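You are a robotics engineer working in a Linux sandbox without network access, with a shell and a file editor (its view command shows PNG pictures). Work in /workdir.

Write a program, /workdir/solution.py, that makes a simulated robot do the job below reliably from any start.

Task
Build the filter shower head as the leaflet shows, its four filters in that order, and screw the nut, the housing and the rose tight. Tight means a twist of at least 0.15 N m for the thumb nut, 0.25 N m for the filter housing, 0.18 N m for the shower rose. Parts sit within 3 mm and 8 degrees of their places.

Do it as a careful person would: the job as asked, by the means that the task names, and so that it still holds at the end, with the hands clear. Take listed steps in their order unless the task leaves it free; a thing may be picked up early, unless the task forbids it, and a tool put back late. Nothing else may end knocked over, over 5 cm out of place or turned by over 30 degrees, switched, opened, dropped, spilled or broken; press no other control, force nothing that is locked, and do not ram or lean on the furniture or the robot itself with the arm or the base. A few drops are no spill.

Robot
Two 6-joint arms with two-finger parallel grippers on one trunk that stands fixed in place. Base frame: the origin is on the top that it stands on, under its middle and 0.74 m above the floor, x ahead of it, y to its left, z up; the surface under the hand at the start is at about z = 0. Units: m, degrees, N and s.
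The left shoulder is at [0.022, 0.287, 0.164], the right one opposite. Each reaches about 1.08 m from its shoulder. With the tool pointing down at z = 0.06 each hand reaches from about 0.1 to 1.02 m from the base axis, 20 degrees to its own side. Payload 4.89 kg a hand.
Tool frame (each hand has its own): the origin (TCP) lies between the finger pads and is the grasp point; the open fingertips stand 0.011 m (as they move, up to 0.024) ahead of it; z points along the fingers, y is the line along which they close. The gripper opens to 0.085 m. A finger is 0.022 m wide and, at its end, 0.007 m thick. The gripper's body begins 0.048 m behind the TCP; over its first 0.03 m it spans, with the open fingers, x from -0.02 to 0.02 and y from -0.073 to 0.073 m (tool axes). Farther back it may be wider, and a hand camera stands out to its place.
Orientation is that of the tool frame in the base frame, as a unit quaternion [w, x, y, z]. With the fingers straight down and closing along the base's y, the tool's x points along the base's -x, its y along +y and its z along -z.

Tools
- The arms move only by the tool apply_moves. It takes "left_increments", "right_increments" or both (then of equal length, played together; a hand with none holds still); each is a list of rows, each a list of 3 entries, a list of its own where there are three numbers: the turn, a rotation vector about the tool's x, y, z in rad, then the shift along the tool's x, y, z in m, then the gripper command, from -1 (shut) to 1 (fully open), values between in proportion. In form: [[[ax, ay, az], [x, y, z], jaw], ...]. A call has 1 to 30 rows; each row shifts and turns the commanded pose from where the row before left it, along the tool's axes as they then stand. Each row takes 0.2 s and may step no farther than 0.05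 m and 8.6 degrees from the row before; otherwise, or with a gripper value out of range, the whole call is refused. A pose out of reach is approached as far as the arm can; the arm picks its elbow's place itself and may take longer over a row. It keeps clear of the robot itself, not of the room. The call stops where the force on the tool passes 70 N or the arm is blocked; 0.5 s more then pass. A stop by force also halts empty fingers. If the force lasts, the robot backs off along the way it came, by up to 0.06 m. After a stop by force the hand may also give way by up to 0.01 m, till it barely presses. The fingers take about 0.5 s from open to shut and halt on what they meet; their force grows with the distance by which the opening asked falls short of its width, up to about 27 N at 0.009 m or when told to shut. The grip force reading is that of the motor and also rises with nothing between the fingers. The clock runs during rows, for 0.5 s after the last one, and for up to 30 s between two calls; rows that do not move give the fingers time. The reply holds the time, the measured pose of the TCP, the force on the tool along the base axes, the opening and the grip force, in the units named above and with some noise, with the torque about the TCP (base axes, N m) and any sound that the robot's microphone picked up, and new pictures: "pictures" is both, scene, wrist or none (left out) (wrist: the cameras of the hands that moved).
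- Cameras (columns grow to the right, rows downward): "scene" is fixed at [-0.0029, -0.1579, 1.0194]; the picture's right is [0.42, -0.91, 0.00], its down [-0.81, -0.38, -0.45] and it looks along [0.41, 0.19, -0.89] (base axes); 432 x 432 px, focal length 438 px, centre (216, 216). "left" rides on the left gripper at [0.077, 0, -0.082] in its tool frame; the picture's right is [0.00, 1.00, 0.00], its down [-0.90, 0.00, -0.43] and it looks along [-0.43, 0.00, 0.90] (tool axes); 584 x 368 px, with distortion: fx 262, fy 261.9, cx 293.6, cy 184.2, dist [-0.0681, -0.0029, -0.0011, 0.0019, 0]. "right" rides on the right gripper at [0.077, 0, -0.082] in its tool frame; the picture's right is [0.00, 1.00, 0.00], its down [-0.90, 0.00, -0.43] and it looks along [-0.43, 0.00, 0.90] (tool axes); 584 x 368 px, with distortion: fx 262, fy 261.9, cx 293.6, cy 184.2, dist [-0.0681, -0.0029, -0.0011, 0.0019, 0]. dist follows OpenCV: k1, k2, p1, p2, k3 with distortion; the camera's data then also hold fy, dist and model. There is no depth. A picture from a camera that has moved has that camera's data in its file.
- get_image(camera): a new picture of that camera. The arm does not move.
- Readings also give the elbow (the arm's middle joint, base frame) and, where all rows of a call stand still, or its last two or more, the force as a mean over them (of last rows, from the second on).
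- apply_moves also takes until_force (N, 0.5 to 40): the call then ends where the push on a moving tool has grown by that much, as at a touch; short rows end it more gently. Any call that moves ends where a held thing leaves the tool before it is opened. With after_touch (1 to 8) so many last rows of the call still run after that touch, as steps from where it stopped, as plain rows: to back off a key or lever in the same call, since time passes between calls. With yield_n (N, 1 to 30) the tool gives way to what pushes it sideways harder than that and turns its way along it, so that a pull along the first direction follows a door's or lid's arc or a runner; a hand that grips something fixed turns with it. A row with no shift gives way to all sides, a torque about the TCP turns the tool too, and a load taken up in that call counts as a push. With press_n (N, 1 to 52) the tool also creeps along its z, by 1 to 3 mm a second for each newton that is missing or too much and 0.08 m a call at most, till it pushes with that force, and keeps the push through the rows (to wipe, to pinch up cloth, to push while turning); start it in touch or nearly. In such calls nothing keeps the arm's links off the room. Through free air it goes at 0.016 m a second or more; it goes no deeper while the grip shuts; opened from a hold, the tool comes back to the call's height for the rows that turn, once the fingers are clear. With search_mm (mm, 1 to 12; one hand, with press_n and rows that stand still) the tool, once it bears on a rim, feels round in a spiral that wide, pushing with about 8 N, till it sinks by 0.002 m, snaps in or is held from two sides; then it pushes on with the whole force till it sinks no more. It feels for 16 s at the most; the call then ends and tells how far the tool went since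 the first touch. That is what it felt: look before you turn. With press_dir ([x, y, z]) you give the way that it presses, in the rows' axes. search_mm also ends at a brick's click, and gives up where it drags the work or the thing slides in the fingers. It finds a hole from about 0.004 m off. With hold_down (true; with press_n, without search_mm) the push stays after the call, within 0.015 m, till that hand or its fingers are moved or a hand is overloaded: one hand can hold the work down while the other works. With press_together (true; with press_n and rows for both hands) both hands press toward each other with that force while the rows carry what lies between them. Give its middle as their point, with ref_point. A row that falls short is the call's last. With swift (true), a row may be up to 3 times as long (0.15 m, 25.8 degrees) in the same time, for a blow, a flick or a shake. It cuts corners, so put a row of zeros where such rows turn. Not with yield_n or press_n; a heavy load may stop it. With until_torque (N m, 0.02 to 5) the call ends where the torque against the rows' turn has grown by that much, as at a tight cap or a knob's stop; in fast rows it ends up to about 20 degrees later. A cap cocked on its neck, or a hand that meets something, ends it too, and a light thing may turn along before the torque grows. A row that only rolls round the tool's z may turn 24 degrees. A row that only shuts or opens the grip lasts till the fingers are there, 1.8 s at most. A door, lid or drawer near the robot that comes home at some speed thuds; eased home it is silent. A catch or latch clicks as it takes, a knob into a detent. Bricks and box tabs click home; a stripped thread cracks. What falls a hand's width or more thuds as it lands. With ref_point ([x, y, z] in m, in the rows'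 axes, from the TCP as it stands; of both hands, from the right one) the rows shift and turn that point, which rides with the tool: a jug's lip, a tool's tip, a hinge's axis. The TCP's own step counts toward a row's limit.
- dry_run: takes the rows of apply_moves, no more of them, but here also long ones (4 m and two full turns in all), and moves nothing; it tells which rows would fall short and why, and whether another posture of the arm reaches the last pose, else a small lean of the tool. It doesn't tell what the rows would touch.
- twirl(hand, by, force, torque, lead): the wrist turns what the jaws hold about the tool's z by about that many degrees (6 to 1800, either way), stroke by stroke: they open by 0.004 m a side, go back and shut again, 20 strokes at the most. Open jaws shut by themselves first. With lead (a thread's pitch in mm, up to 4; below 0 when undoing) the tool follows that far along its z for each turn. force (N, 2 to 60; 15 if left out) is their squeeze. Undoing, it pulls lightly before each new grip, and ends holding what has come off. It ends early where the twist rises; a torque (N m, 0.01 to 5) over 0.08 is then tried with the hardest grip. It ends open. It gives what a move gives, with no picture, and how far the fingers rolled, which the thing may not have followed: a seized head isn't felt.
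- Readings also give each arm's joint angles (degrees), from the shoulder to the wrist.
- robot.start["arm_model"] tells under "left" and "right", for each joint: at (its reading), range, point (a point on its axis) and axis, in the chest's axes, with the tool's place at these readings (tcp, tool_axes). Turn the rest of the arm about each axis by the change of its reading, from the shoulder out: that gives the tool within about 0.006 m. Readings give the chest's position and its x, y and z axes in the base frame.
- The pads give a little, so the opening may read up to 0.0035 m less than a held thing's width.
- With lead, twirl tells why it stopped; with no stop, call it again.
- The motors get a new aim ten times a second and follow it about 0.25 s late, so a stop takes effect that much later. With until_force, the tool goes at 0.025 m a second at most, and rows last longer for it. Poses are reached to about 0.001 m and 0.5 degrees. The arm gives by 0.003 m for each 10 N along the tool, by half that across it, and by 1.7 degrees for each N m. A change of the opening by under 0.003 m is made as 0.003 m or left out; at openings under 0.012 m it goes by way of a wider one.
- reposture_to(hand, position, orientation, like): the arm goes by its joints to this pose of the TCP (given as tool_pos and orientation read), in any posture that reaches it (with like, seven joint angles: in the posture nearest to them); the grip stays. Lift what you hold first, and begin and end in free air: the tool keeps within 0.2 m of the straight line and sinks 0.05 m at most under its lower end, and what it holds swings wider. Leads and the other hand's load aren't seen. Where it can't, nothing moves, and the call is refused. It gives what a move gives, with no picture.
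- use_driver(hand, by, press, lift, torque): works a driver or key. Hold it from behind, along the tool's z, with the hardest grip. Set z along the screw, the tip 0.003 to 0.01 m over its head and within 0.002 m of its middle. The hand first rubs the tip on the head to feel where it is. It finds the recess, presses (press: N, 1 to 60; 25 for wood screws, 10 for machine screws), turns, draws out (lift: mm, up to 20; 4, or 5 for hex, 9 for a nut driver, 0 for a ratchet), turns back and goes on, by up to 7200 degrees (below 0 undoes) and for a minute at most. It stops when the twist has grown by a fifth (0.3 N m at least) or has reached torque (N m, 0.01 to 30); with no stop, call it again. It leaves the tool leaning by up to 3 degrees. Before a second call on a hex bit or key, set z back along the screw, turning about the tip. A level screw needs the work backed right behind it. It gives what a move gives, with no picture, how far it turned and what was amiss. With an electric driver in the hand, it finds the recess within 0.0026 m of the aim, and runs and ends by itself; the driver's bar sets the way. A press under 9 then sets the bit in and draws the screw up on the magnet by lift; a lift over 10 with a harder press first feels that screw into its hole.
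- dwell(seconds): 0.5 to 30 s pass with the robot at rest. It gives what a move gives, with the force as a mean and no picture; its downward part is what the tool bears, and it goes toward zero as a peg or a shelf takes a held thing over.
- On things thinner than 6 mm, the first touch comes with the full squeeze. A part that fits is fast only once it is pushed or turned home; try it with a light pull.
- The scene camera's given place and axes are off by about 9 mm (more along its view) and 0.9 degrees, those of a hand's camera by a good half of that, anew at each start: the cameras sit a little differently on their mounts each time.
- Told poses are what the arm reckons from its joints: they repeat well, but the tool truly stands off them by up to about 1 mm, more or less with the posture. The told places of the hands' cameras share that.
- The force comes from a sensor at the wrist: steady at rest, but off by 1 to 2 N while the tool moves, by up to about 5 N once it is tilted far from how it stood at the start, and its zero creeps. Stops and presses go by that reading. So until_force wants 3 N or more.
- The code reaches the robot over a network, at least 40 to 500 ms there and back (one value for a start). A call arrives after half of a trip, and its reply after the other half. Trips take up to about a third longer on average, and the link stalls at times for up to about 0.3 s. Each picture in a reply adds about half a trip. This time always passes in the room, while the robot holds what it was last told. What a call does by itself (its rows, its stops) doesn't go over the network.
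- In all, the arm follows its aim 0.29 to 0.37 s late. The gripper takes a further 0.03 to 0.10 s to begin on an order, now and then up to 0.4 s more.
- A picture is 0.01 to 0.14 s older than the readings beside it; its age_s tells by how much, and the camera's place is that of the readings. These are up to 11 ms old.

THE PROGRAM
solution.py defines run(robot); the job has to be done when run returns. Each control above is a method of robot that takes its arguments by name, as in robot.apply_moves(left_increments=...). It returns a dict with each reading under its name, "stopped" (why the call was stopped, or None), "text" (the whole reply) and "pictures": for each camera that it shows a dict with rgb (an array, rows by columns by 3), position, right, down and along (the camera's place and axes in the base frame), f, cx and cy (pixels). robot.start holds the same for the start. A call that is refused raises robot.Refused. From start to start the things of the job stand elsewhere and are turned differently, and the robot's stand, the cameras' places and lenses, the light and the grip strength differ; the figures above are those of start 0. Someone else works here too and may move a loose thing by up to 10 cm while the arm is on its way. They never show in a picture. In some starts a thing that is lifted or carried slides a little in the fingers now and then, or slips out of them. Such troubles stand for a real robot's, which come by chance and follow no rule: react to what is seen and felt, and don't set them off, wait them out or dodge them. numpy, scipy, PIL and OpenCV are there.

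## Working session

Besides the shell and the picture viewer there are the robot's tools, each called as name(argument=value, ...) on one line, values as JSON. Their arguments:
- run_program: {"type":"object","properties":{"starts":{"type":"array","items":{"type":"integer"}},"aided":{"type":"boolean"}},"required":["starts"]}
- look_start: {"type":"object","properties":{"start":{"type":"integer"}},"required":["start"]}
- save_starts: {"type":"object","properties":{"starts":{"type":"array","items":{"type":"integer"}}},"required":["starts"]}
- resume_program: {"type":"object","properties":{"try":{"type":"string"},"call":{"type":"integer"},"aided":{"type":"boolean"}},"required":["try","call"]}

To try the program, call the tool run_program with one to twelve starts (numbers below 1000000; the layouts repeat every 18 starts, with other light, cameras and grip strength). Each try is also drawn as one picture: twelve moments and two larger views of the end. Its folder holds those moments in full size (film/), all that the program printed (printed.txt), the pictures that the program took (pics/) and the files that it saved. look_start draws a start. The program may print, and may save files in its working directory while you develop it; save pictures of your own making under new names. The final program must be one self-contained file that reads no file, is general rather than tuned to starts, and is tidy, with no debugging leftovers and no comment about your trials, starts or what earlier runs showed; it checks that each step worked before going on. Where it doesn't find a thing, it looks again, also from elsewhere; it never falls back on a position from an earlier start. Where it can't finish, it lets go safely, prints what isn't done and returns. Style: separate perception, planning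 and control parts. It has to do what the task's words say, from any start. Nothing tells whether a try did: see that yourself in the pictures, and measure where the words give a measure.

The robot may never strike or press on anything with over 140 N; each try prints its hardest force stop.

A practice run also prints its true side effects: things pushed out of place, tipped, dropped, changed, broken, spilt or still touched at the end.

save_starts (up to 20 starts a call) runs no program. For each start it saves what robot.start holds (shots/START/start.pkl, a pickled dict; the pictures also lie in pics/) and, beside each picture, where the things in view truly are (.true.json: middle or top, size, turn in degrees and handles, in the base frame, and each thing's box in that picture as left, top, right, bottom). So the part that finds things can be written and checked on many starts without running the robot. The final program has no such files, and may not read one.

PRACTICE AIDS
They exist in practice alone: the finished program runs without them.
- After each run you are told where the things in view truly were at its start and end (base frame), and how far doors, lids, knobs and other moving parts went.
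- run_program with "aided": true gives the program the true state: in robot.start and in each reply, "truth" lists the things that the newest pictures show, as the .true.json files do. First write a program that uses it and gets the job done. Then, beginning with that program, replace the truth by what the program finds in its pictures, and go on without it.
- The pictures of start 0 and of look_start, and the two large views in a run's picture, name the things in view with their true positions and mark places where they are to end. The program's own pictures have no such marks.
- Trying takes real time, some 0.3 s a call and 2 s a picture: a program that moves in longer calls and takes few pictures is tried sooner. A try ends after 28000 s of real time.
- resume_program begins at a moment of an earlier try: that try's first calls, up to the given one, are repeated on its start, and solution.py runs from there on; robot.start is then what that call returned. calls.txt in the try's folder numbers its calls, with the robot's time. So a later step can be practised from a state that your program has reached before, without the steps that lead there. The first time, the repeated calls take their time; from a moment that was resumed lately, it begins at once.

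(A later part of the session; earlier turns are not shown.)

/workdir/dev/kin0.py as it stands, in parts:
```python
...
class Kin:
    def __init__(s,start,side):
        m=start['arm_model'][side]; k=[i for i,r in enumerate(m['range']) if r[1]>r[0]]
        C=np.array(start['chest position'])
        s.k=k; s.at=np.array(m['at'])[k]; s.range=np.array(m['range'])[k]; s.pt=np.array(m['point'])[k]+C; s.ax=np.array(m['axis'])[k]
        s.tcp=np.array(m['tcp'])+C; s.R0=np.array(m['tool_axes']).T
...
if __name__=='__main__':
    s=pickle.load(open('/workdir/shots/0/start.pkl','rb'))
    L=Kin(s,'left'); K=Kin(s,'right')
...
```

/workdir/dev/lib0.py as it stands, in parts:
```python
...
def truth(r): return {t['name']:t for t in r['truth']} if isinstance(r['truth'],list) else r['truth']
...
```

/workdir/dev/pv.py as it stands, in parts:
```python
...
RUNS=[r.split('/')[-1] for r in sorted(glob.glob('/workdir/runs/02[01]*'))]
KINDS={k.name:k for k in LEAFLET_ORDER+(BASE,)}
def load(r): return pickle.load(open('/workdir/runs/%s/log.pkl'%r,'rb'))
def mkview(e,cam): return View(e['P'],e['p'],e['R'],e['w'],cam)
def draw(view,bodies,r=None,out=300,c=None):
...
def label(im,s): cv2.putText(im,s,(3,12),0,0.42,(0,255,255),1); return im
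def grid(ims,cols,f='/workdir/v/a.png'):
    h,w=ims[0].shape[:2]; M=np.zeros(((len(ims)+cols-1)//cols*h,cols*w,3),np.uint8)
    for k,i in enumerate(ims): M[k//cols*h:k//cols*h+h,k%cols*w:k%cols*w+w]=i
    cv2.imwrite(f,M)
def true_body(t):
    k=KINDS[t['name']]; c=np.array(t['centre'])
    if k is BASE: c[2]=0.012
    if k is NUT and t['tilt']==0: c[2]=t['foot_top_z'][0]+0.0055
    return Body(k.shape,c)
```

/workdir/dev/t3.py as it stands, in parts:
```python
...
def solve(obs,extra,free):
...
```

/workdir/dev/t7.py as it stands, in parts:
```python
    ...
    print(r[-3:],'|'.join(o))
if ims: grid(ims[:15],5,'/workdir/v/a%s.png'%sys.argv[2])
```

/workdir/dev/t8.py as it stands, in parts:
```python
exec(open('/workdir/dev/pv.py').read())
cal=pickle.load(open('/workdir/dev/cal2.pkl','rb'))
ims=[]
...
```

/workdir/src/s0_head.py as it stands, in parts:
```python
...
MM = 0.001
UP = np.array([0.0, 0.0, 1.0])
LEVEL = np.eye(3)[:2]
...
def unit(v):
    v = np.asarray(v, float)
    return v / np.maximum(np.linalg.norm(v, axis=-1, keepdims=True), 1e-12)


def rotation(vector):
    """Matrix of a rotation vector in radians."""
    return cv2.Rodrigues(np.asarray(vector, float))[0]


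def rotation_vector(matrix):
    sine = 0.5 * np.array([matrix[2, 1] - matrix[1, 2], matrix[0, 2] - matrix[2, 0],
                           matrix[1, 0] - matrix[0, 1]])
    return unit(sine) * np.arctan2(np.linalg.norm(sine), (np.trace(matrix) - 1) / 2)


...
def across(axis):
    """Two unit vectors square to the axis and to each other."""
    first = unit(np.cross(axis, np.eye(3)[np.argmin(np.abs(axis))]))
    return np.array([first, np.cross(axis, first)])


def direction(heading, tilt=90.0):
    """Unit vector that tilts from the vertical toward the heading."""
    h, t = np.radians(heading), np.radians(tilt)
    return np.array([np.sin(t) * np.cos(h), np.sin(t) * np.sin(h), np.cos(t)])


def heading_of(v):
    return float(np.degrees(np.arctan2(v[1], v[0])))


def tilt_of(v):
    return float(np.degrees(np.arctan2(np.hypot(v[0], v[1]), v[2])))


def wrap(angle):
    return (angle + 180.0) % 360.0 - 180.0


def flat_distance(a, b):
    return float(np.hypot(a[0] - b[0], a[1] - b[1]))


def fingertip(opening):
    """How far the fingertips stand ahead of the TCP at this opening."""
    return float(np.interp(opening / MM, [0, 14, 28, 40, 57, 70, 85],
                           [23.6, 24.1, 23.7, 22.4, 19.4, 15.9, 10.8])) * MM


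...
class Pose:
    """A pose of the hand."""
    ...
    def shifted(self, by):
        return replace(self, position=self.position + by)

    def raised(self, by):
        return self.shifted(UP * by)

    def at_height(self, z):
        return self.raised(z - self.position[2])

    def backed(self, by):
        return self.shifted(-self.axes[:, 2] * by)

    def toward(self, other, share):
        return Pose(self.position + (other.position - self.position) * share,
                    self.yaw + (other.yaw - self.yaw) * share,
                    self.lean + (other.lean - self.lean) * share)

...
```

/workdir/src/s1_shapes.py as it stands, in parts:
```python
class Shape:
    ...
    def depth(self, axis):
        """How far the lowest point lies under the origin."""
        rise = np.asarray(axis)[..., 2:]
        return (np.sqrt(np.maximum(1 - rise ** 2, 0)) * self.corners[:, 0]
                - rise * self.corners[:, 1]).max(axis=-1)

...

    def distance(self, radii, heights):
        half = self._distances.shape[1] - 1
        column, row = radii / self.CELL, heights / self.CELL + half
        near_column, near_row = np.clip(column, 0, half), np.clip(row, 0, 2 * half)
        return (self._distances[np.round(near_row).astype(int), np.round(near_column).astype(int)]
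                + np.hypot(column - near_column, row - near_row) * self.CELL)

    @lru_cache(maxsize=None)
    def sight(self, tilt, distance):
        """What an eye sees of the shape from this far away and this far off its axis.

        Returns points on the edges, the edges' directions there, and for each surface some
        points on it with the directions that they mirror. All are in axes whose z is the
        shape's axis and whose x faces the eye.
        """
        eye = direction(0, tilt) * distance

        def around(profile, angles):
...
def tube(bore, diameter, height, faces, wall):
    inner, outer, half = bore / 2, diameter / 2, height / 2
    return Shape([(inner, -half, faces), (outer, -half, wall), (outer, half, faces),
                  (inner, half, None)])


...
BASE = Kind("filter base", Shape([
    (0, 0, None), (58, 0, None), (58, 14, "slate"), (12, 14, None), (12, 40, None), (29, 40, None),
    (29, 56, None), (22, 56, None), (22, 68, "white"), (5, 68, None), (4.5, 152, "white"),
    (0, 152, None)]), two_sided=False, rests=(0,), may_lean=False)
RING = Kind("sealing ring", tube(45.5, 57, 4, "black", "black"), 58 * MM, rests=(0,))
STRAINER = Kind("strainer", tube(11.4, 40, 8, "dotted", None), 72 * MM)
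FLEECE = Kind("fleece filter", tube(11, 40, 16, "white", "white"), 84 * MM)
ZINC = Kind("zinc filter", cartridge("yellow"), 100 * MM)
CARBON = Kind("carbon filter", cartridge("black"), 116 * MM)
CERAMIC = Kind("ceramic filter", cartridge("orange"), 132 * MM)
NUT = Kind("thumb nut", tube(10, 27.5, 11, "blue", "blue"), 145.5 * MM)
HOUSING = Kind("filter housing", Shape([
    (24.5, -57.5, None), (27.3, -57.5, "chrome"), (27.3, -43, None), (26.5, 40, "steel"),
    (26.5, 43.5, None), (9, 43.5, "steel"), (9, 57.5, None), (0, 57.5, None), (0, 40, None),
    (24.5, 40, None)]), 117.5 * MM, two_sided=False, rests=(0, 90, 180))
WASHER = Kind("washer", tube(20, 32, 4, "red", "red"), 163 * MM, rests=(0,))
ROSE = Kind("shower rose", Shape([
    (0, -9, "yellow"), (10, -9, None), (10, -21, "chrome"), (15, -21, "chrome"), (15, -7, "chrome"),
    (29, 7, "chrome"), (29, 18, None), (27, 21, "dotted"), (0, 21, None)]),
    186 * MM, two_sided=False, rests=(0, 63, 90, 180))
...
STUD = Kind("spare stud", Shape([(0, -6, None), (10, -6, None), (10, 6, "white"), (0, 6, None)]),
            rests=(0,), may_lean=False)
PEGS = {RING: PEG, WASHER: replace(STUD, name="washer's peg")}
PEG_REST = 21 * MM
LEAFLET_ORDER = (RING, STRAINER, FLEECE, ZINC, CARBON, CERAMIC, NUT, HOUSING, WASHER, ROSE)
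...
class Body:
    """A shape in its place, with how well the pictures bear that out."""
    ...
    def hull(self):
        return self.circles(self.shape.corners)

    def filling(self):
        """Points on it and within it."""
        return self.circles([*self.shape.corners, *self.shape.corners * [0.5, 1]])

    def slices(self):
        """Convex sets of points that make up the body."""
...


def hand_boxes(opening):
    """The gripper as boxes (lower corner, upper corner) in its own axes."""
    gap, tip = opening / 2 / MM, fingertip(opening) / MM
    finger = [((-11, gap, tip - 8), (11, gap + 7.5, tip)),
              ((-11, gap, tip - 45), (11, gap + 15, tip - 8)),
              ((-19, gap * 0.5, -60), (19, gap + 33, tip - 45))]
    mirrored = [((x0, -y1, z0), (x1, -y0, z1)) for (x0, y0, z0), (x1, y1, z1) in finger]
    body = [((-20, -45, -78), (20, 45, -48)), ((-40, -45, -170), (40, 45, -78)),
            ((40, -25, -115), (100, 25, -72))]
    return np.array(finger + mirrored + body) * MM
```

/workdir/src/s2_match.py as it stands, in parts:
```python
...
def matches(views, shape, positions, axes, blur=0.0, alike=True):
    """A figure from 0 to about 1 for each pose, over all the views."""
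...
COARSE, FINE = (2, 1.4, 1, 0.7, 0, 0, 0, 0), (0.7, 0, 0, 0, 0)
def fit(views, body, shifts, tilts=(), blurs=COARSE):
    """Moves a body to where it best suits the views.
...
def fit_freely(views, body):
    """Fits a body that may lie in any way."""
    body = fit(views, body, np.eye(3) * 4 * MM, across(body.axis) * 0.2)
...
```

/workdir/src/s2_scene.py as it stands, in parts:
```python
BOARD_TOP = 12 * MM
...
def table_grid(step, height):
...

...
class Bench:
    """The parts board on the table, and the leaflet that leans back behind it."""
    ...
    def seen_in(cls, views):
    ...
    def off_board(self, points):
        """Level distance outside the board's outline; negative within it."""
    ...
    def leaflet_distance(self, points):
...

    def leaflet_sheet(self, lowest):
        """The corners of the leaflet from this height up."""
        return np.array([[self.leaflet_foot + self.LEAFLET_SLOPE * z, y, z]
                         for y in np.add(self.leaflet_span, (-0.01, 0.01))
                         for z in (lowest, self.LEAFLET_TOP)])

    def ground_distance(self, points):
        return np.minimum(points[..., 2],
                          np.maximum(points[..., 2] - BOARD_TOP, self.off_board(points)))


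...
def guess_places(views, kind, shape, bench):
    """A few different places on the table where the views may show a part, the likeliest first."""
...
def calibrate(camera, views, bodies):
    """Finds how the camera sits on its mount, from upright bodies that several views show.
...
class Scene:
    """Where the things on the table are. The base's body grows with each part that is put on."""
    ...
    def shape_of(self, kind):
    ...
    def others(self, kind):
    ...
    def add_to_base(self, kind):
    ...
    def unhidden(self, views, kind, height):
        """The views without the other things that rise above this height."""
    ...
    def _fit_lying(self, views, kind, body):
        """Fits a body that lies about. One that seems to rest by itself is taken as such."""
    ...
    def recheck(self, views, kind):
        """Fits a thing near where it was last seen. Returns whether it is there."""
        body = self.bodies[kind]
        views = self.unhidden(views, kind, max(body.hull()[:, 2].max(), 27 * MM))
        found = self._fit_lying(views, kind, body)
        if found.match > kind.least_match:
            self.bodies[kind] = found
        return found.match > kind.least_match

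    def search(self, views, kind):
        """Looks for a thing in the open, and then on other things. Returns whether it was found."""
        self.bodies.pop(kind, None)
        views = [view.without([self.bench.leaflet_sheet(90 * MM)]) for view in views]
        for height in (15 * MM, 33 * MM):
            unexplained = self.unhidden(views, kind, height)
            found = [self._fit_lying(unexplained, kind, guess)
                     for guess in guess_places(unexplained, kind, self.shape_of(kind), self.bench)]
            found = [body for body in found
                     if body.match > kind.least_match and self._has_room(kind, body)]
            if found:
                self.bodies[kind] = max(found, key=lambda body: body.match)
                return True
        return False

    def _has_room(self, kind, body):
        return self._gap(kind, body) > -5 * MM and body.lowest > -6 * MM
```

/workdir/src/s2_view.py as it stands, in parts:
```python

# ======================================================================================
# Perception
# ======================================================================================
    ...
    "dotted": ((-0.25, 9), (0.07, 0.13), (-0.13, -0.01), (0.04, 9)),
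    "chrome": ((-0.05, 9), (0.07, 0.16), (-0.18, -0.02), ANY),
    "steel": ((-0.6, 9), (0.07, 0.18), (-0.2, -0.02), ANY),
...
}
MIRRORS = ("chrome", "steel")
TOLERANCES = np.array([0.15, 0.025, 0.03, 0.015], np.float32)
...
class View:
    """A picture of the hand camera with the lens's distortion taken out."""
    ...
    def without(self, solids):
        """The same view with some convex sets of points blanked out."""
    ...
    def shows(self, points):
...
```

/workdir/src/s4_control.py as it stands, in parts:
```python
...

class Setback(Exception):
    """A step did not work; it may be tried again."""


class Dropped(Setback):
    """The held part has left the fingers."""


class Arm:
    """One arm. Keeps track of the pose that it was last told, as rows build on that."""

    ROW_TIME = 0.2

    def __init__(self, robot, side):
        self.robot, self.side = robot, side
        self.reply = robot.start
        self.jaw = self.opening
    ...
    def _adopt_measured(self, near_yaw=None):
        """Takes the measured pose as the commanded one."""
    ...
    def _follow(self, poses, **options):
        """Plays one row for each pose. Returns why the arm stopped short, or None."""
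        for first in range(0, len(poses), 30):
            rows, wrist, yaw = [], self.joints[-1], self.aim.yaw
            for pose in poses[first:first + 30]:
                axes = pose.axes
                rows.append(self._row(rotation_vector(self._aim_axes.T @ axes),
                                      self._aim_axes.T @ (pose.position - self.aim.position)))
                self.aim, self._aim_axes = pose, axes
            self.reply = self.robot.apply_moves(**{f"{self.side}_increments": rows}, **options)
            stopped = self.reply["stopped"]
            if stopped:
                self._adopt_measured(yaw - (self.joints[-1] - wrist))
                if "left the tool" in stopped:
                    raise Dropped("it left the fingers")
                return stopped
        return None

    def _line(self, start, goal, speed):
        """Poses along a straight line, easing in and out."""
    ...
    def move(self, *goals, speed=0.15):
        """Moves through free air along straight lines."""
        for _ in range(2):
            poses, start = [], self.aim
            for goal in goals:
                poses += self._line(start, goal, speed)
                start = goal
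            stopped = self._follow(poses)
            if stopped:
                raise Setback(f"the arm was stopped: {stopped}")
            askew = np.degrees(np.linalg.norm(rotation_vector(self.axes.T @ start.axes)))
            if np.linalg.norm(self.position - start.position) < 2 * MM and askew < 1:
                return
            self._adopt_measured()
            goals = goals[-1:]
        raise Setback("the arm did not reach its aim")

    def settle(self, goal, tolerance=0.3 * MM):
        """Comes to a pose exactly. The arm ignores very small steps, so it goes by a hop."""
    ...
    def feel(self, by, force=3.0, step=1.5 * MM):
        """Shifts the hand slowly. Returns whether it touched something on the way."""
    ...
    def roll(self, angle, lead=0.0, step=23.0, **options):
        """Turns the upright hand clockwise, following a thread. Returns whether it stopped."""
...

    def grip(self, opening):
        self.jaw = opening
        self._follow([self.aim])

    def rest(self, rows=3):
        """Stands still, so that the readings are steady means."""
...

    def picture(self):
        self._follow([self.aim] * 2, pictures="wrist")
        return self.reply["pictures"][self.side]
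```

View /workdir/v/b.png

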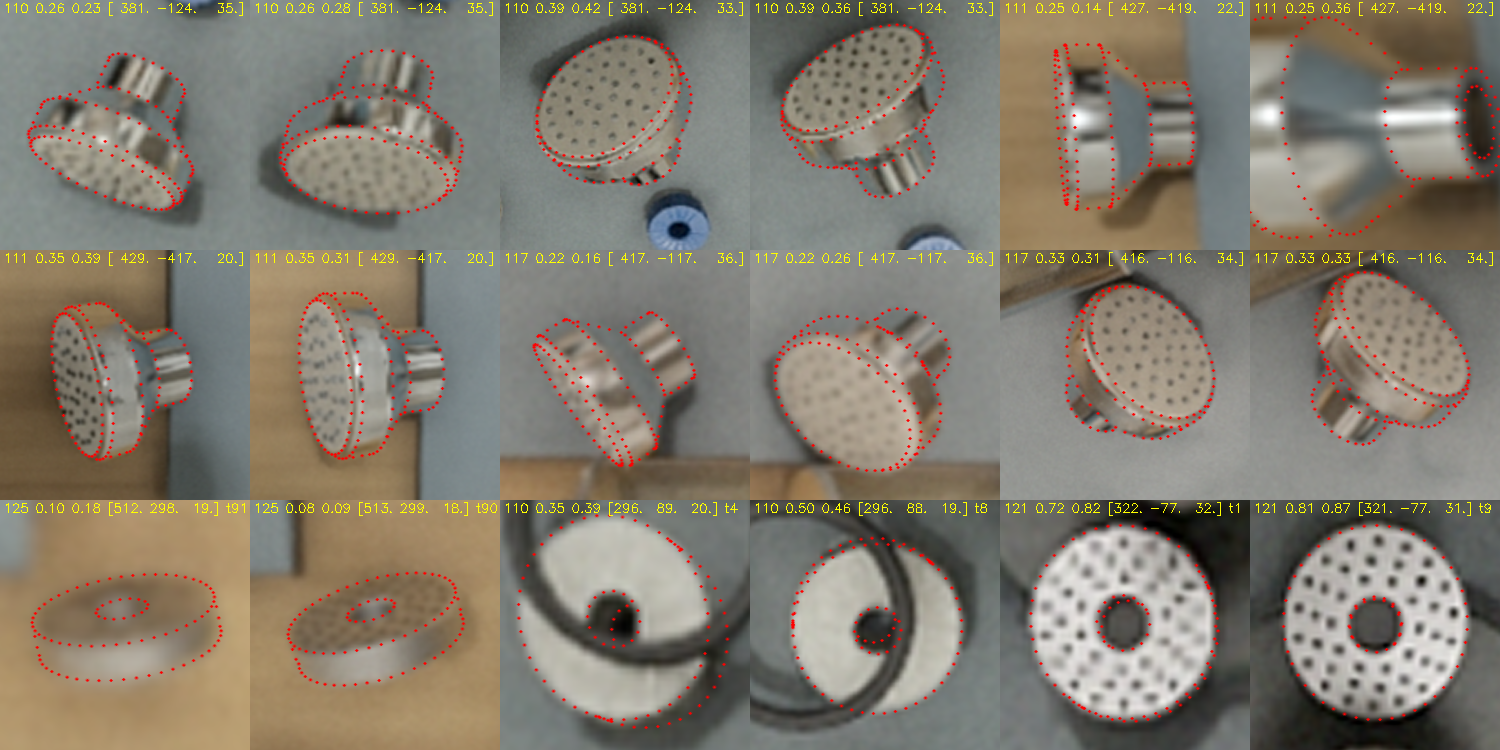

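```bash
cd /workdir; python3 - <<'E'
p='src/s1_shapes.py'; s=open(p).read()
s=s.replace('tube(11.4, 40, 8, "dotted", None)','tube(11.4, 40, 8, "mesh", "steel")')
open(p,'w').write(s)
p='src/s2_view.py'; s=open(p).read()
s=s.replace('MIRRORS = ("chrome", "steel")','MIRRORS = ("chrome", "steel", "mesh")')
s=s.replace('''    "chrome":''','''    "mesh": ((-0.25, 9), (0.07, 0.13), (-0.13, -0.01), (0.03, 9)),
    "chrome":''')
open(p,'w').write(s)
p='src/s2_scene.py'; s=open(p).read()
i=s.index("    def leaflet_sheet"); j=s.index("    def ground_distance")
s=s[:i]+'''    def leaflet_pieces(self):
        """Its upper part and its side borders, which no part on the table can stand before."""
        right, left = self.leaflet_span
        return [np.array([[self.leaflet_foot + self.LEAFLET_SLOPE * z, y, z]
                          for y in span for z in (lowest, self.LEAFLET_TOP)])
                for span, lowest in (((right, left), 0.07), ((right - 0.02, right + 0.03), 0.0),
                                     ((left - 0.03, left + 0.02), 0.0))]

'''+s[j:]
i=s.index("    def search(self"); j=s.index("    def _has_room")
s=s[:i]+'''    def search(self, views, kind):
        """Looks for a thing in the open, and then on other things. Returns whether it was found."""
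        self.bodies.pop(kind, None)
        views = [view.without(self.bench.leaflet_pieces()) for view in views]
        best = kind.least_match
        for height, trust in ((15 * MM, 1.0), (33 * MM, 0.75)):
            unexplained = self.unhidden(views, kind, height)
            for guess in guess_places(unexplained, kind, self.shape_of(kind), self.bench):
                body = self._fit_lying(unexplained, kind, guess)
                if body.match * trust > best and self._has_room(kind, body):
                    best, self.bodies[kind] = body.match * trust, body
            if best > 0.3:
                break
        return kind in self.bodies

'''+s[j:]
open(p,'w').write(s)
E
cat > dev/t10.py <<'E'
# one part missing, the others known
exec(open('/workdir/dev/pv.py').read())
cal=pickle.load(open('/workdir/dev/cal2.pkl','rb')); ims=[]
for r in RUNS[int(sys.argv[1]):int(sys.argv[2])]:
    l=load(r); S=Scene(); S.camera.mount=cal[r][0]; mkview(l[1],S.camera)
    V0=[mkview(e,S.camera) for e in l if e['tag']=='survey']; S.bench=Bench.seen_in(V0)
    for k in (BASE,WASHER,RING):
        S.search(V0,k)
        if k in PEGS: S.bodies[PEGS[k]]=Body(PEGS[k].shape,S.bodies[k].position*[1,1,0]+UP*0.018)
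    S.bodies[STUD]=Body(STUD.shape,S.bodies[BASE].position+[0.085,-0.245,0.006])
    E=[e for e in l if e['tag']=='survey2']; V=[mkview(e,S.camera) for e in E]; T={}
    for e in E: T.update(e['truth'])
    for n,k in KINDS.items():
        if n in T:
            b=true_body(T[n]); tl=T[n]['tilt']
            S.bodies[k]=max([fit(V,replace(b,axis=direction(h,tl)),np.eye(3)*MM,across(direction(h,tl))*0.1,(1,0,0)) for h in range(0,360,30)],key=lambda b:b.match) if tl%180>3 else replace(b,axis=direction(0,tl))
    o=[]
    for k in LEAFLET_ORDER:
        if k not in S.bodies: o.append(k.name[:5]+' unseen'); continue
        ref=S.bodies[k]; object.__setattr__(k,'least_match',0.08); ok=S.search(V,k); b=S.bodies.get(k); S.bodies[k]=ref
        if not ok: o.append('%s NONE t%d'%(k.name[-6:],tilt_of(ref.axis))); continue
        err=np.linalg.norm(b.position-ref.position)*1000; c=b.axis@ref.axis; a=np.degrees(np.arccos(min(1,abs(c) if k.two_sided else c)))
        bad=err>7 or a>12
        o.append('%s %.2f%s'%(k.name.replace('filter','').replace('shower','').strip()[:5],b.match,' BAD(e%.0f a%.0f t%.0f)'%(err,a,tilt_of(ref.axis)) if bad else ''))
        if bad:
            v=max(V,key=lambda v:v.shows(b.hull()).mean()-np.linalg.norm(v.position-b.position)); ims.append(label(draw(v,[b],out=250),r[-3:]+o[-1]))
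    print(r[-3:],'|'.join(o))
if ims: grid(ims[:12],6,'/workdir/v/a%s.png'%sys.argv[1])
E
cat > dev/par.sh <<'E'
cd /workdir; export OMP_NUM_THREADS=1; rm -f v/a?.png; python3 dev/$1.py $2 0 4 > /tmp/o1 2>&1 & python3 dev/$1.py $2 4 8 > /tmp/o2 2>&1; wait; cat /tmp/o1 /tmp/o2
python3 -c "
import cv2,glob,numpy as np
cv2.imwrite('v/a.png',np.vstack([cv2.imread(f) for f in sorted(glob.glob('v/a?.png'))]))"
E
bash dev/par.sh t10
```

```text
111 seali 0.61|strai 0.63|fleec 0.70|zinc 0.46|carbo 0.44|ceram 0.49|thumb 0.48|housi 0.37|washe 0.77|rose 0.25
109 seali 0.60|strai 0.69 BAD(e226 a66 t0)|fleec 0.68|zinc 0.31 BAD(e3 a12 t0)|carbo 0.45|ceram 0.49|thumb 0.44 BAD(e3 a18 t0)|housi 0.34|washe 0.70|rose 0.41
110 seali 0.49|strai 0.61|fleec 0.45 BAD(e6 a21 t0)|zinc 0.50|carbo 0.42|ceram 0.46|thumb 0.62|housi 0.30|washe 0.69|rose 0.25
112 seali 0.57|strai 0.65|fleec 0.68|zinc 0.47|carbo 0.40|ceram 0.52|thumb 0.53|housi 0.33|washe 0.42|rose 0.38
116 seali 0.63|strai 0.68|fleec 0.68|zinc 0.48|carbo 0.40|ceram 0.42|thumb 0.63|housi 0.43|washe 0.67|rose 0.49
117 seali 0.59|strai 0.65 BAD(e341 a72 t180)|fleec 0.71|zinc 0.40|carbo 0.43|ceram 0.45|thumb 0.37|housi 0.31|washe 0.65|rose 0.21
121 seali 0.60|strai 0.70 BAD(e193 a73 t0)|fleec 0.63|zinc 0.36|carbo 0.40|ceram 0.51|thumb 0.21 BAD(e17 a7 t7)|housi 0.37|washe 0.56|rose 0.55
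125 seali 0.62|strai 0.43|fleec 0.68|zinc 0.44|carbo 0.40|ceram 0.46|thumb 0.42|housi 0.28|washe 0.70|rose 0.41
```

View /workdir/v/a.png

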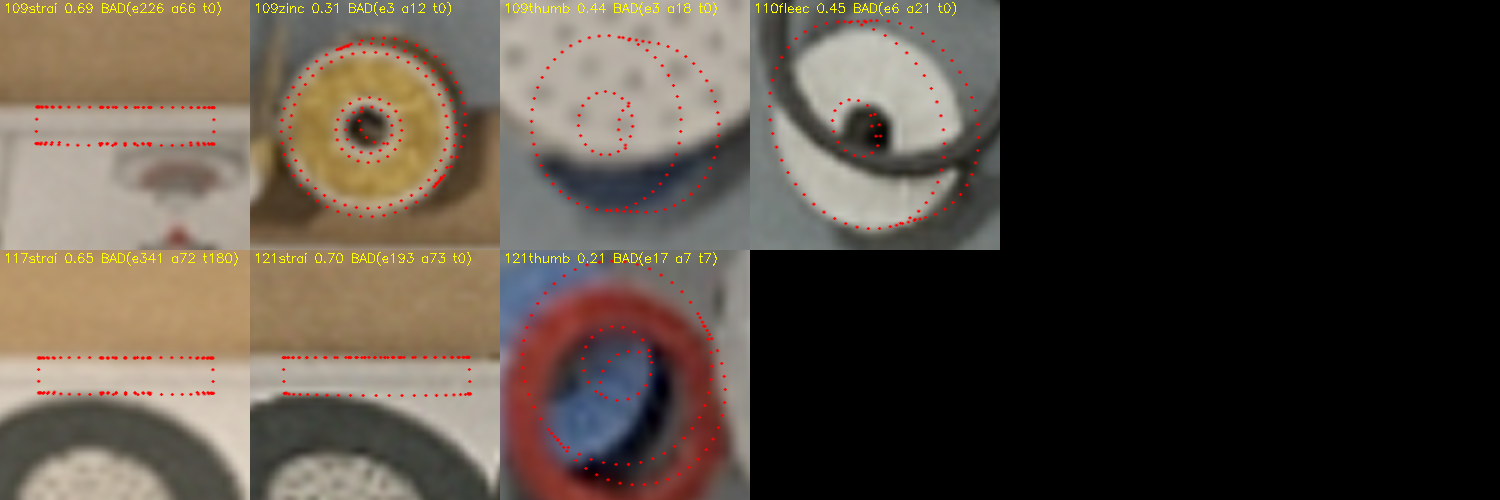

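```bash
cd /workdir; python3 - <<'E'
p='src/s2_scene.py'; s=open(p).read()
s=s.replace('''    def leaflet_pieces(self):
        """Its upper part and its side borders, which no part on the table can stand before."""''','''    def leaflet_pieces(self, height):
        """The leaflet from this height up, and its side borders."""''')
s=s.replace("(((right, left), 0.07),","(((right, left), height),")
s=s.replace("        views = [view.without(self.bench.leaflet_pieces()) for view in views]\n","""        leaflet = self.bench.leaflet_pieces(70 * MM if kind is HOUSING else -5 * MM)
        views = [view.without(leaflet) for view in views]
""")
open(p,'w').write(s)
import pickle
s=pickle.load(open('shots/0/start.pkl','rb')); m=s['arm_model']['right']
for k,v in m.items(): print(k,v)
E
cut -c1-200 runs/029_start111/printed.txt | head -14; sed -n 1,200p dev/e19.py | head -50
```

```text
at [2.12, -7.44, 0.0, 97.65, 90.18, 89.98, 2.15]
range [[-170.0, 170.0], [-95.0, 112.0], [0.0, 0.0], [2.0, 164.0], [-66.0, 273.0], [-170.0, 170.0], [-175.0, 175.0]]
point [[0.06, -0.42, 0.0], [0.0549, -0.2821, 0.0], [0.0549, -0.2821, 0.0], [0.0047, -0.415, 0.4215], [0.3965, -0.4005, 0.42], [0.3918, -0.2736, 0.42], [0.4916, -0.2699, 0.32]]
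axis [[0.0, 0.0, 1.0], [-0.037, 0.9993, 0.0], [0.0, 0.0, 0.0], [-0.037, 0.9993, 0.0], [0.037, -0.9993, 0.0], [-0.9993, -0.037, 0.0005], [-0.0005, 0.0003, -1.0]]
slides [False, False, False, False, False, False, False]
tcp [0.4916, -0.2699, 0.1779]
tool_axes [[-1.0, 0.0006, 0.0005], [0.0006, 1.0, 0.0003], [-0.0005, 0.0003, -1.0]]
55.6:56.1/0.0 55.2:55.8/1.4 (0,0,-14 z27 y-90 t1 w55.1 g0.1 F0,-0,-0) [-30, 140, 23] t0
55.6:55.8/0.8 (-1,0,-9 z32 y-90 t0 w55.8 g1.1 F0,-0,-1) (3,-7,-27 z14 y-90 t0 w55.1 g0.0 F0,-1,0) [-47, 194, 14] t0
over (0,1,-22 z177 y-89 t0 w30.3 g0.0 F0,0,0)
False (-1,0,-22 z97 y-89 t0 w30.3 g0.1 F0,0,1)
off 0.0 [0, 0, 77] t15
[0, 0, 77] t15
False
(-6,7,-9 z77 y-92 t14 w57.1 g1.1 F2,0,-0)
[-1, 3, 70] t0
import os
def run(robot):
    k=(int(os.getcwd().split('start')[-1])-111)//18
    x=X(robot); A=x.A; n='sealing ring'; T=x.T; st=lambda: Y.st(x,n)
    def goto(g,w):
        A.move(A.aim.at_height(max(0.06,A.aim.position[2]))); A.grip(w); A.move(g.at_height(A.aim.position[2]),g.raised(0.012)); A.settle(g.raised(0.01))
        if A.feel([0,0,-0.01],4): print('touch'); A._follow([A.aim.raised(0.001)])
    def rb():
        t=x.snap('r').get(n); return t and '%s t%d'%(((np.array(t['centre'])-x.B)*1000).round().astype(int).tolist(),t['tilt'])
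    try:
        for i in range(3):
            c=np.array(T[n]['centre'])
            if c[2]<0.0155: break
            g=Pose(np.array([c[0],c[1],0.0132+fingertip(0.0562)]),11.25); goto(g,0.064); o=[]
            for cmd in (55.6,55.2,54.8,54.4,54):
                A.grip(cmd*MM); A.rest(3); o.append('%.1f:%.1f/%.1f'%(cmd,A.opening*1000,A.squeeze))
                if A.squeeze>0.6: break
                A.grip(0.061)
            x.tr(A.move,g.raised(0.009),speed=0.01); o.append(st())
            s=g.shifted([-0.02,0.062,0])
            if T[n]['centre'][2]>0.028:
                x.tr(A.move,s.raised(0.009),speed=0.04); o.append(st()); x.tr(A.feel,[0,0,-0.008])
            x.tr(A.grip,0.064); A.move(A.aim.raised(0.03)); print(*o,rb())
        c=np.array(T[n]['centre']); g=Pose(np.array([c[0],c[1],0.0126+fingertip(0.027)]))
        goto(g,0.016); A.grip(0.031); x.tr(A.move,g.raised(0.01),speed=0.02)
        off=[0,0.7,1.2,1.8,2.5,3.5][k%6]*MM; d=direction(40)
        p=Pose(x.B+d*off+UP*0.119)
        x.tr(A.move,g.at_height(0.2),p.at_height(0.2)); print('over',st()); A.settle(p.at_height(0.195)); print(A.feel([0,0,-0.076],4,3*MM),st())
        x.tr(A.grip,0.020); print('off',off,rb()); A.move(p.at_height(0.21)); print(rb())
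        for yaw in (-50,40):
            if T[n]['centre'][2]<0.0712 : break
            h=Pose(x.B+UP*0.076,yaw,35).backed(0.013)
            A.grip(0.075); A.move(h.at_height(0.21),h.raised(0.03)); x.snap('pre'); print(A.feel([0,0,-0.03],4,3*MM)); A.grip(0.0565); print(st()); A.grip(0.075); print(rb()); A.move(h.at_height(0.21))
    finally: x.save()
```

```bash
cd /workdir; cat > src/s3_plan.py <<'E'


# ======================================================================================
# Planning
# ======================================================================================

@dataclass(frozen=True, eq=False)
class Grip:
    """A way to take a part. The fingers close along a line that crosses the part's axis."""
    width: float                  # opening at which the fingers meet the part
    hold: float                   # opening asked for while holding; None keeps a light pinch
    approaches: tuple             # openings on the way in, the preferred one first
    depths: tuple                 # least and most that the fingertips go past the line
    height: float = 0.0           # of the line, along the part's axis
    leans: tuple = (-16, 16)      # leans of the hand with which the part may be put on the base
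    skim: float = 1.5 * MM        # least gap under the fingertips
    gentle: bool = False          # the part springs away from a sudden hard pinch

    def __post_init__(self):
        for name in ("width", "hold", "approaches", "depths", "height"):
            if getattr(self, name) is not None:
                object.__setattr__(self, name, np.multiply(getattr(self, name), MM))


FILTER_GRIP = Grip(40, 34, (52, 46), (-2, 8))
NUT_GRIP = Grip(27.5, 22, (42, 35), (-1, 3))
HOUSING_TOP_GRIP = Grip(54, 40, (72,), (10, 15), height=35)
ROSE_GRIP = Grip(57, 40, (75, 66), (6, 19), height=12.5)
GRIPS = {
    RING: (Grip(30, 31, (16,), (0.5, 1.5), leans=(-8, 8), skim=0.5 * MM),
           Grip(56.2, None, (65, 62), (0.5, 10), leans=(0, 0), skim=1 * MM, gentle=True)),
    STRAINER: (FILTER_GRIP,), FLEECE: (FILTER_GRIP,), ZINC: (FILTER_GRIP,), CARBON: (FILTER_GRIP,),
    CERAMIC: (FILTER_GRIP,), NUT: (NUT_GRIP,), ROSE: (ROSE_GRIP,),
    HOUSING: (Grip(54, 40, (80, 68), (8, 14), leans=(62, 96)), HOUSING_TOP_GRIP),
    WASHER: (Grip(32, 28, (44, 39), (5, 9), leans=(-21, 21), gentle=True),
             Grip(32, None, (42, 38), (0.3, 1.3), skim=0.7 * MM, gentle=True)),
}


@dataclass(frozen=True)
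class Thread:
    """How a part is screwed on: so far down its thread, and then to this torque."""
    pitch: float
    length: float
    torque: float
    grip: Grip


THREADS = {NUT: Thread(1.5 * MM, 10 * MM, 0.23, NUT_GRIP),
           HOUSING: Thread(2 * MM, 6 * MM, 0.36, HOUSING_TOP_GRIP),
           ROSE: Thread(1.5 * MM, 5 * MM, 0.27, ROSE_GRIP)}


@dataclass(frozen=True, eq=False)
class Hold:
    """A part as it sits in the fingers: its middle and its axis in the tool's axes."""
    kind: Kind
    grip: Grip
    offset: np.ndarray
    axis: np.ndarray

    @classmethod
    def of(cls, kind, grip, body, position, axes):
        axis = body.axis @ axes
        return cls(kind, grip, (body.position - position) @ axes,
                   -axis if kind.two_sided and axis[2] > 0 else axis)

    @property
    def lean(self):
        """The lean of the hand at which the part stands upright."""
        return float(np.degrees(np.arctan2(self.axis[0], -self.axis[2])))

    @property
    def fit_to_put_on(self):
        low, high = self.grip.leans
        return low < self.lean < high and abs(self.axis[1]) < 0.08

    def body_at(self, position, axes):
        return Body(self.kind.shape, position + axes @ self.offset, axes @ self.axis)

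    def pose_for(self, middle, yaw, lean):
        """The hand's pose that brings the part's middle to a point."""
        pose = Pose(middle, yaw, lean)
        return pose.shifted(-pose.axes @ self.offset)


@dataclass(frozen=True, eq=False)
class Grasp:
    """A planned grip: where the hand goes, and how far it is open on the way."""
    grip: Grip
    pose: Pose
    opening: float
    depth: float


class Chain:
    """The arm's joints, to tell which poses it reaches without changing its posture."""

    def __init__(self, start, side):
        model, chest = start["arm_model"][side], np.array(start["chest position"])
        turning = [high > low for low, high in model["range"]]
        self.home, self.limits, self.points, self.axes = (
            np.array(model[name], float)[turning] for name in ("at", "range", "point", "axis"))
        self.points += chest
        self.tool = np.array(model["tcp"]) + chest, np.array(model["tool_axes"]).T

    def _solve(self, pose, joints):
        goal_axes = pose.axes
        for _ in range(20):
            turn, shift, points, axes = np.eye(3), np.zeros(3), [], []
            for point, axis, angle in zip(self.points, self.axes, np.radians(joints - self.home)):
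                points.append(turn @ point + shift)
                axes.append(turn @ axis)
                turn = turn @ rotation(axis * angle)
                shift = points[-1] - turn @ point
            position = turn @ self.tool[0] + shift
            miss = np.r_[pose.position - position,
                         0.2 * rotation_vector(goal_axes @ (turn @ self.tool[1]).T)]
            if np.linalg.norm(miss) < 0.5 * MM:
                return joints
            slopes = np.c_[np.cross(axes, position - points), 0.2 * np.array(axes)]
            step = np.degrees(np.linalg.solve(slopes @ slopes.T + 1e-5 * np.eye(6), slopes @ miss))
            joints = joints + step / max(1.0, np.abs(step).max() / 15)
        return None

    def reaches(self, *poses):
        """Whether the arm gets from its home to these poses, clear of its limits."""
        joints = self.home
        for pose in line_through([Pose(self.tool[0]), replace(poses[0], lean=0.0), *poses], 0.1, 25):
            joints = self._solve(pose, joints)
            if joints is None or abs(np.sin(np.radians(joints[4]))) < 0.15:
                return False
            within = np.all((joints > self.limits[:, 0] + 2) & (joints < self.limits[:, 1] - 2))
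            if not within and pose.gap(poses[0])[0] + pose.gap(poses[0])[1] < 1e-6:
                return False
        return within


def line_through(poses, step, turn):
    """Poses along straight legs, at most this far and this many degrees apart."""
    line = [poses[0]]
    for start, goal in zip(poses, poses[1:]):
        distance, angle = start.gap(goal)
        count = int(np.ceil(max(distance / step, angle / turn)))
        line += [start.toward(goal, (i + 1) / count) for i in range(count)]
    return line


@lru_cache(maxsize=None)
def hand_cloud(millimetres):
    """Points on the hand at this opening, as rows of x, y, z and a margin; fingertips first."""
    rows = []
    for (low, high), spacing in zip(hand_boxes(millimetres * MM), HAND_SPACINGS):
        lines = [np.linspace(a, b, int(np.ceil((b - a) / spacing)) + 1) for a, b in zip(low, high)]
        points = np.array(np.meshgrid(*lines)).reshape(3, -1).T
        points = points[((points == low) | (points == high)).any(axis=1)]
        rows.append(np.c_[points, np.full(len(points), max(spacing - 5 * MM, 0))])
    return np.concatenate(rows)


HAND_SPACINGS = np.array([4, 4, 5, 5, 8, 8, 7, 12, 10, 16]) * MM


def hand_points(*openings):
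    return np.concatenate([hand_cloud(round(opening / MM)) for opening in openings])


class Planner:
    """Chooses the hand's poses and ways, from what the scene knows."""

    STANDOFF = 65 * MM
    YAWS = np.arange(-146.25, 215, 22.5)
    LEANS = (0, 10, -10, 20, -25, 30, 45, 58)
    TABLE_LEANS = (-25, 55)

    def __init__(self, scene, chain):
        self.scene, self.chain = scene, chain

    def gaps(self, poses, cloud, kind=None):
        """For each pose, the least distance of a cloud from the ground and from other things."""
        points = np.array([pose.position + cloud[:, :3] @ pose.axes.T for pose in poses])
        bench = self.scene.bench
        things = bench.leaflet_distance(points)
        for body in self.scene.others(kind):
            near = np.abs(points - body.position).max(axis=-1) < body.shape.size + 25 * MM
            things[near] = np.minimum(things[near], body.distance(points[near]))
        return ((bench.ground_distance(points) - cloud[:, 3]).min(axis=1),
                (things - cloud[:, 3]).min(axis=1))

    def route(self, start, goal, opening, hold=None):
        """The corners of the lowest free way: up, across and down."""
        cloud = hand_points(opening)
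        if hold:
            hull = hold.body_at(np.zeros(3), np.eye(3)).filling()
            cloud = np.r_[cloud, np.c_[hull, np.full(len(hull), 4 * MM)]]
        for z in np.arange(max(start.position[2], goal.position[2]), 0.46, 0.015):
            ends = start.at_height(z), goal.at_height(z)
            across_at = [replace(end, lean=float(np.clip(end.lean, -30, 30))) for end in ends]
            legs = [ends[0], *across_at, ends[1]]
            if np.min(self.gaps(line_through(legs, 0.015, 10), cloud)) > 12 * MM:
                break
        return [*legs, goal]

    def viewpoint(self, point, yaw, ray, distance):
        """A free pose from which the camera sees a point, so many degrees off the tool's axis."""
        sight = CAMERA_PLACE + direction(180, ray) * distance
        pose = Pose(point, yaw)
        pose = pose.shifted(-pose.axes @ sight)
        while np.min(self.gaps([pose], hand_points(0.085))) < 15 * MM:
            pose = pose.raised(0.015)
        return pose

    def seated_grasp(self, kind, grip, yaw, lean, opening):
        """The deepest grasp at this yaw and lean that has room for the fingertips, or None."""
        body = self.scene.bodies[kind]
        line = Pose(body.position + body.axis * grip.height, yaw, lean)
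        depths = np.arange(grip.depths[1], grip.depths[0] - 1e-6, -0.25 * MM)
        poses = [line.backed(fingertip(grip.width) - depth) for depth in depths]
        cloud = hand_points(opening, grip.width)
        free = np.min(self.gaps(poses, cloud[cloud[:, 2] > 0], kind), axis=0) >= grip.skim
        first = int(np.argmax(free))
        return Grasp(grip, poses[first], opening, depths[first]) if free.any() else None

    def _ways_to_grasp(self, kind):
        """Grips, yaws and leans for a part, each with a cost, the cheapest first."""
        body = self.scene.bodies[kind]
        turns = [(yaw, 0.0) for yaw in self.YAWS]
        if abs(body.axis[2]) < np.cos(np.radians(4)):
            turns = [(wrap(heading_of(body.axis) + side + askew - 30) + 30, abs(askew) / 4)
                     for side in (0, 180) for askew in (0, -6, 6)]
        ways = []
        for rank, grip in enumerate(GRIPS[kind]):
            for (yaw, cost), lean in product(turns, self.LEANS):
                hold = Hold.of(kind, grip, body, body.position, Pose(body.position, yaw, lean).axes)
                ideal = np.clip(0 if grip.leans[0] <= 0 else 90, *grip.leans)
                cost += (abs(hold.lean - ideal) / 20 + abs(lean) / 40 + abs(yaw) / 200 + rank
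                         + (0 if grip.leans[0] < hold.lean < grip.leans[1] else 3))
                ways.append((cost, grip, yaw, lean))
        return sorted(ways, key=lambda way: way[0])

    def grasp(self, kind, failed):
        """The best grasp of a part. Those that have failed before count as worse."""
        best, lowest = None, np.inf
        for base_cost, grip, yaw, lean in self._ways_to_grasp(kind):
            if base_cost >= lowest:
                break
            base_cost += 2 * sum(old.grip is grip and abs(old.pose.yaw - yaw) < 35
                                 and abs(old.pose.lean - lean) < 12 for old in failed)
            for rank, opening in enumerate(grip.approaches):
                grasp = self.seated_grasp(kind, grip, yaw, lean, opening)
                if not grasp:
                    continue
                pose, before = grasp.pose, grasp.pose.backed(self.STANDOFF)
                poses = line_through([pose.raised(0.16), pose, before, before.raised(0.1)], 0.02, 90)
                ground, things = self.gaps(poses, hand_points(opening), kind)
                cost = (base_cost + rank + max(0.0, 8 - things.min() / MM) / 2
                        + (grip.depths[1] - grasp.depth) / MM / 5)
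                if (min(ground.min(), things.min()) > 0 and cost < lowest
                        and self.chain.reaches(before, pose)):
                    best, lowest = grasp, cost
        if not best:
            raise Setback("the hand has no room to take it")
        return best

    def resting_place(self, hold, start):
        """A pose that stands the held part on a free spot of the board, handy to take again."""
        shape, bench = hold.kind.shape, self.scene.bench
        lean = 0.0 if hold.kind is HOUSING and abs(hold.lean) > 45 else hold.lean
        lean = float(np.clip(lean, *self.TABLE_LEANS))
        axis = Pose(start.position, 0.0, lean).axes @ hold.axis
        yaw = start.yaw
        if tilt_of(axis) > 20 and not hold.kind.two_sided:
            yaw = wrap(-120 - heading_of(axis) - 30) + 30
        spots = table_grid(10 * MM, BOARD_TOP + shape.depth(axis) + MM).reshape(-1, 3)
        room = np.min([-bench.off_board(spots) + 10 * MM, bench.leaflet_distance(spots) - 30 * MM,
                       np.linalg.norm((spots - self.scene.bodies[BASE].position)[:, :2], axis=1) - 0.07]
                      + [body.distance(spots * [1, 1, 0] + UP * 20 * MM)
                         for body in self.scene.others(hold.kind)], axis=0)
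        scores = (np.minimum(room - shape.size, 22 * MM)
                  - 0.08 * np.linalg.norm((spots - start.position)[:, :2], axis=1))
        cloud = hand_points(hold.grip.approaches[0])
        for spot in spots[np.argsort(-scores)[:150]]:
            pose = hold.pose_for(spot, yaw, lean)
            pose = pose.raised(max(0.0, MM - self.gaps([pose], cloud)[0][0]))
            poses = line_through([pose.raised(0.16), pose, pose.backed(self.STANDOFF)], 0.02, 90)
            if (self.gaps(poses, cloud)[1].min() > 4 * MM
                    and self.chain.reaches(pose, replace(pose, yaw=0.0, lean=0.0))):
                return pose
        raise Setback("there is no free spot to put it down")

    def release_pose(self, hold, seated):
        """The lowest pose over this one at which the hand is clear of the base."""
        poses = [seated.raised(lift) for lift in np.arange(1.5, 60, 0.5) * MM]
        free = self.gaps(poses, hand_points(hold.grip.width))[1] > 1 * MM
        return poses[len(poses) - int(np.argmin(free[::-1])) - 1] if not free.all() else poses[0]
E
python3 - <<'E'
p='/workdir/src/s1_shapes.py'; s=open(p).read()
i=s.index("def hand_boxes")
s=s[:i]+'''CAMERA_PLACE = np.array([77, 0, -82]) * MM


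def hand_boxes(opening):
    """The hand as boxes (lower corner, upper corner) in its own axes, from the fingertips back."""
    gap, tip = opening / 2 / MM, fingertip(opening) / MM
    fingers = [box for half, inner, outer, back, front in (
        (11, gap, gap + 7.5, tip - 8, tip), (11, gap, gap + 15, tip - 45, tip - 8),
        (19, gap * 0.5, gap + 33, -60, tip - 45))
        for box in (((-half, inner, back), (half, outer, front)),
                    ((-half, -outer, back), (half, -inner, front)))]
    body = [((-20, -45, -78), (20, 45, -48)), ((-40, -45, -170), (40, 45, -78)),
            ((40, -25, -115), (100, 25, -72)), ((-45, -45, -260), (45, 45, -170))]
    return np.array(fingers + body) * MM
'''
open(p,'w').write(s)
p='/workdir/src/s0_head.py'; s=open(p).read()
s=s.replace("lru_cache\n","lru_cache\nfrom itertools import product\n",1)
s=s.replace('''# ======================================================================================
# Shapes and geometry''','''
class Setback(Exception):
    """A step did not work; it may be tried again."""


class Dropped(Setback):
    """The held part has left the fingers."""


# ======================================================================================
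# Shapes and geometry''')
open(p,'w').write(s)
p='/workdir/src/s4_control.py'; s=open(p).read()
i=s.index("class Setback"); j=s.index("class Arm:")
s=s[:i]+s[j:]
s=s.replace('''            self.reply = self.robot.apply_moves(**{f"{self.side}_increments": rows}, **options)
''','''            try:
                self.reply = self.robot.apply_moves(**{f"{self.side}_increments": rows}, **options)
            except self.robot.Refused as refusal:
                self._adopt_measured(yaw)
                raise Setback(f"a move was refused: {refusal}") from refusal
''')
s=s.replace("""                poses += self._line(start, goal, speed)
                start = goal
""","""                if max(start.gap(goal)) > 1e-6 or goal is goals[-1] and not poses:
                    poses += self._line(start, goal, speed)
                start = goal
""")
s=s.replace('''    def grip(self, opening):''','''    def feel_for_hole(self):
        """Feels round with the held part for the hole under it, and pushes it in."""
        self._follow([self.aim] * 2, press_n=5, search_mm=3)
        self._adopt_measured()

    def grip(self, opening):''')
open(p,'w').write(s)
p='/workdir/src/s2_scene.py'; s=open(p).read()
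s+='''
    def update(self, views):
        """Checks every thing that is not built in yet, and searches for those that are gone."""
        self.bench = Bench.seen_in(views) or self.bench
        kinds = [kind for kind in self.SEARCH_ORDER if kind not in self.built]
        for kind in kinds:
            if kind in self.bodies and not self.recheck(views, kind):
                del self.bodies[kind]
        for kind in kinds:
            if kind not in self.bodies and self.search(views, kind) and kind in PEGS:
                body, peg = self.bodies[kind], PEGS[kind]
                if abs(body.lowest - PEG_REST) < 3 * MM and peg not in self.bodies:
                    self.bodies[peg] = Body(peg.shape, body.position * [1, 1, 0] + UP * 18 * MM)

    def check_neighbours(self, views, kind):
        """Finds again the things near a part that the views no longer show in their places."""
        for other, body in list(self.bodies.items()):
            if (other in (BASE, *LEAFLET_ORDER) and other is not kind
                    and flat_distance(body.position, self.bodies[kind].position) < 0.16):
                clear = self.unhidden(views, other, max(body.hull()[:, 2].max(), 27 * MM))
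                if (max(view.shows(body.hull()).mean() for view in clear) > 0.8
                        and fit(clear, body, LEVEL * 3 * MM).match < 0.7 * other.least_match
                        and not self.search(views, other)):
                    self.bodies[other] = body

    def seat_of(self, kind):
        return self.bodies[BASE].position + UP * kind.seat

    def is_on_base(self, kind):
        body, seat = self.bodies[kind], self.seat_of(kind)
        return flat_distance(body.position, seat) < 20 * MM and body.position[2] > seat[2] - 6 * MM

    def is_seated(self, kind):
        body = self.bodies[kind]
        upright = abs(body.axis[2]) if kind.two_sided else body.axis[2]
        return (np.linalg.norm(body.position - self.seat_of(kind)) < 2.8 * MM
                and upright > np.cos(np.radians(7)))

    def find_on_base(self, views, kind):
        """Looks for a part on the base, in its seat or above. Returns whether it is there."""
        self.bodies.pop(kind, None)
        seat, base = self.seat_of(kind), self.bodies[BASE]
        views = self.unhidden(views, kind, seat[2] + kind.shape.top) if kind is RING else views
        rise = base.position[2] + base.shape.top - kind.shape.bottom - seat[2]
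        aside = np.arange(-12, 13, 4) * MM if kind is RING else [0.0]
        places = seat + np.array(list(product(aside, aside, np.arange(0, rise + 3 * MM, 1.5 * MM))))
        axes = [UP] + [direction(heading, 14) for heading in range(0, 360, 60)]
        guesses = []
        for axis in axes:
            scores = matches(views, kind.shape, places, np.tile(axis, (len(places), 1)), 1.0, False)
            guesses.append(Body(kind.shape, places[np.argmax(scores)], axis, scores.max()))
        upright = fit(views, guesses[0], np.diag([0.5, 0.5, 2]) * MM)
        askew = fit_freely(views, max(guesses, key=lambda body: body.match))
        found = upright if upright.match > 0.85 * askew.match else askew
        if found.match > kind.least_match:
            self.bodies[kind] = found
        return kind in self.bodies


def find_in_hand(view, body):
    """Fits a held part, which may have slid or swung between the fingers."""
    sideways, closing, ahead = view.tool_axes.T
    swing = np.cross(closing, body.axis)
    kept = fit([view], body, [sideways * 1.5 * MM, closing * MM], [swing * 0.02])
    moved = fit([view], body, [sideways * 5 * MM, closing * MM, ahead * 5 * MM], [swing * 0.2])
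    moved = fit([view], moved, view.tool_axes.T * MM, [swing * 0.05, closing * 0.02], FINE)
    return kept if kept.match > 0.9 * moved.match else moved
'''
open(p,'w').write(s)
E
cat > src/s5_job.py <<'E'


# ======================================================================================
# The job
# ======================================================================================

PARKED = Pose(np.array([0.45, 0.29, 0.72]), 0, -30)
SURVEY = [Pose(np.array([0.41, y, 0.29]), 0, 15) for y in (-0.27, -0.03, 0.2)]
WIDER_SURVEY = [Pose(np.array([x, y, 0.31]), yaw, lean) for x, y, yaw, lean in (
    (0.32, 0.25, 0, 30), (0.32, -0.08, 0, 30), (0.32, -0.40, 0, 30), (0.50, -0.38, 90, 15),
    (0.47, -0.08, 140, 15), (0.50, 0.22, -90, 15))]
CALIBRATION_TURNS = ((-70, 40), (-80, 0), (0, 0), (0, 30), (80, -25), (80, 0), (160, 0))
WORK_YAW, SIDE_YAW = -30.0, -65.0
WIDE = 0.085


class Job:
    """Puts the parts on the base one after the other."""

    STEPS_PER_PART = 16

    def __init__(self, robot):
        self.arm, self.spare_arm = Arm(robot, "right"), Arm(robot, "left")
        self.scene = Scene()
        self.planner = Planner(self.scene, Chain(robot.start, "right"))
        self.hold = None
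        self.failed_grasps = []
        self.tight = set()

    # Looking ---------------------------------------------------------------------------

    def look(self):
        arm = self.arm
        picture = arm.picture()
        return View(picture, arm.position, arm.axes, arm.opening, self.scene.camera)

    def look_from(self, pose):
        self.travel(pose)
        return self.look()

    def travel(self, goal):
        arm = self.arm
        known = self.scene.bench is not None
        way = self.planner.route(arm.aim, goal, arm.opening, self.hold) if known else [goal]
        arm.move(*way, speed=0.05 if self.hold and self.hold.grip.hold is None else 0.15)

    def get_ready(self):
        """Parks the other arm, measures the camera's mount and finds all things."""
        scene = self.scene
        self.spare_arm.move(self.spare_arm.aim.at_height(0.5), PARKED)
        views = []
        for poses in (SURVEY, WIDER_SURVEY):
            views += [self.look_from(pose) for pose in poses]
            scene.bench = Bench.seen_in(views)
            nearest = next((view for view in views[1:] + views[:1]
                            if scene.bench and scene.search([view], BASE)), None)
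            if nearest:
                break
        else:
            raise Setback("the filter base was not found")
        for kind in scene.SEARCH_ORDER[1:8]:
            scene.search([nearest], kind)
        marks = [body for body in scene.bodies.values() if tilt_of(body.axis) < 0.1]
        middle = scene.bodies[BASE].position
        views += [self.look_from(Pose(middle + UP * 0.205, yaw, lean))
                  for yaw, lean in CALIBRATION_TURNS]
        if not calibrate(scene.camera, views, marks):
            raise Setback("the camera's views do not agree")
        scene.bodies.clear()
        scene.update(views[:len(SURVEY)])

    def survey(self, kind):
        """Finds the base and a part anew, from farther afield if need be."""
        self.arm.grip(WIDE)
        views = []
        for poses in (SURVEY, WIDER_SURVEY):
            views += [self.look_from(pose) for pose in poses]
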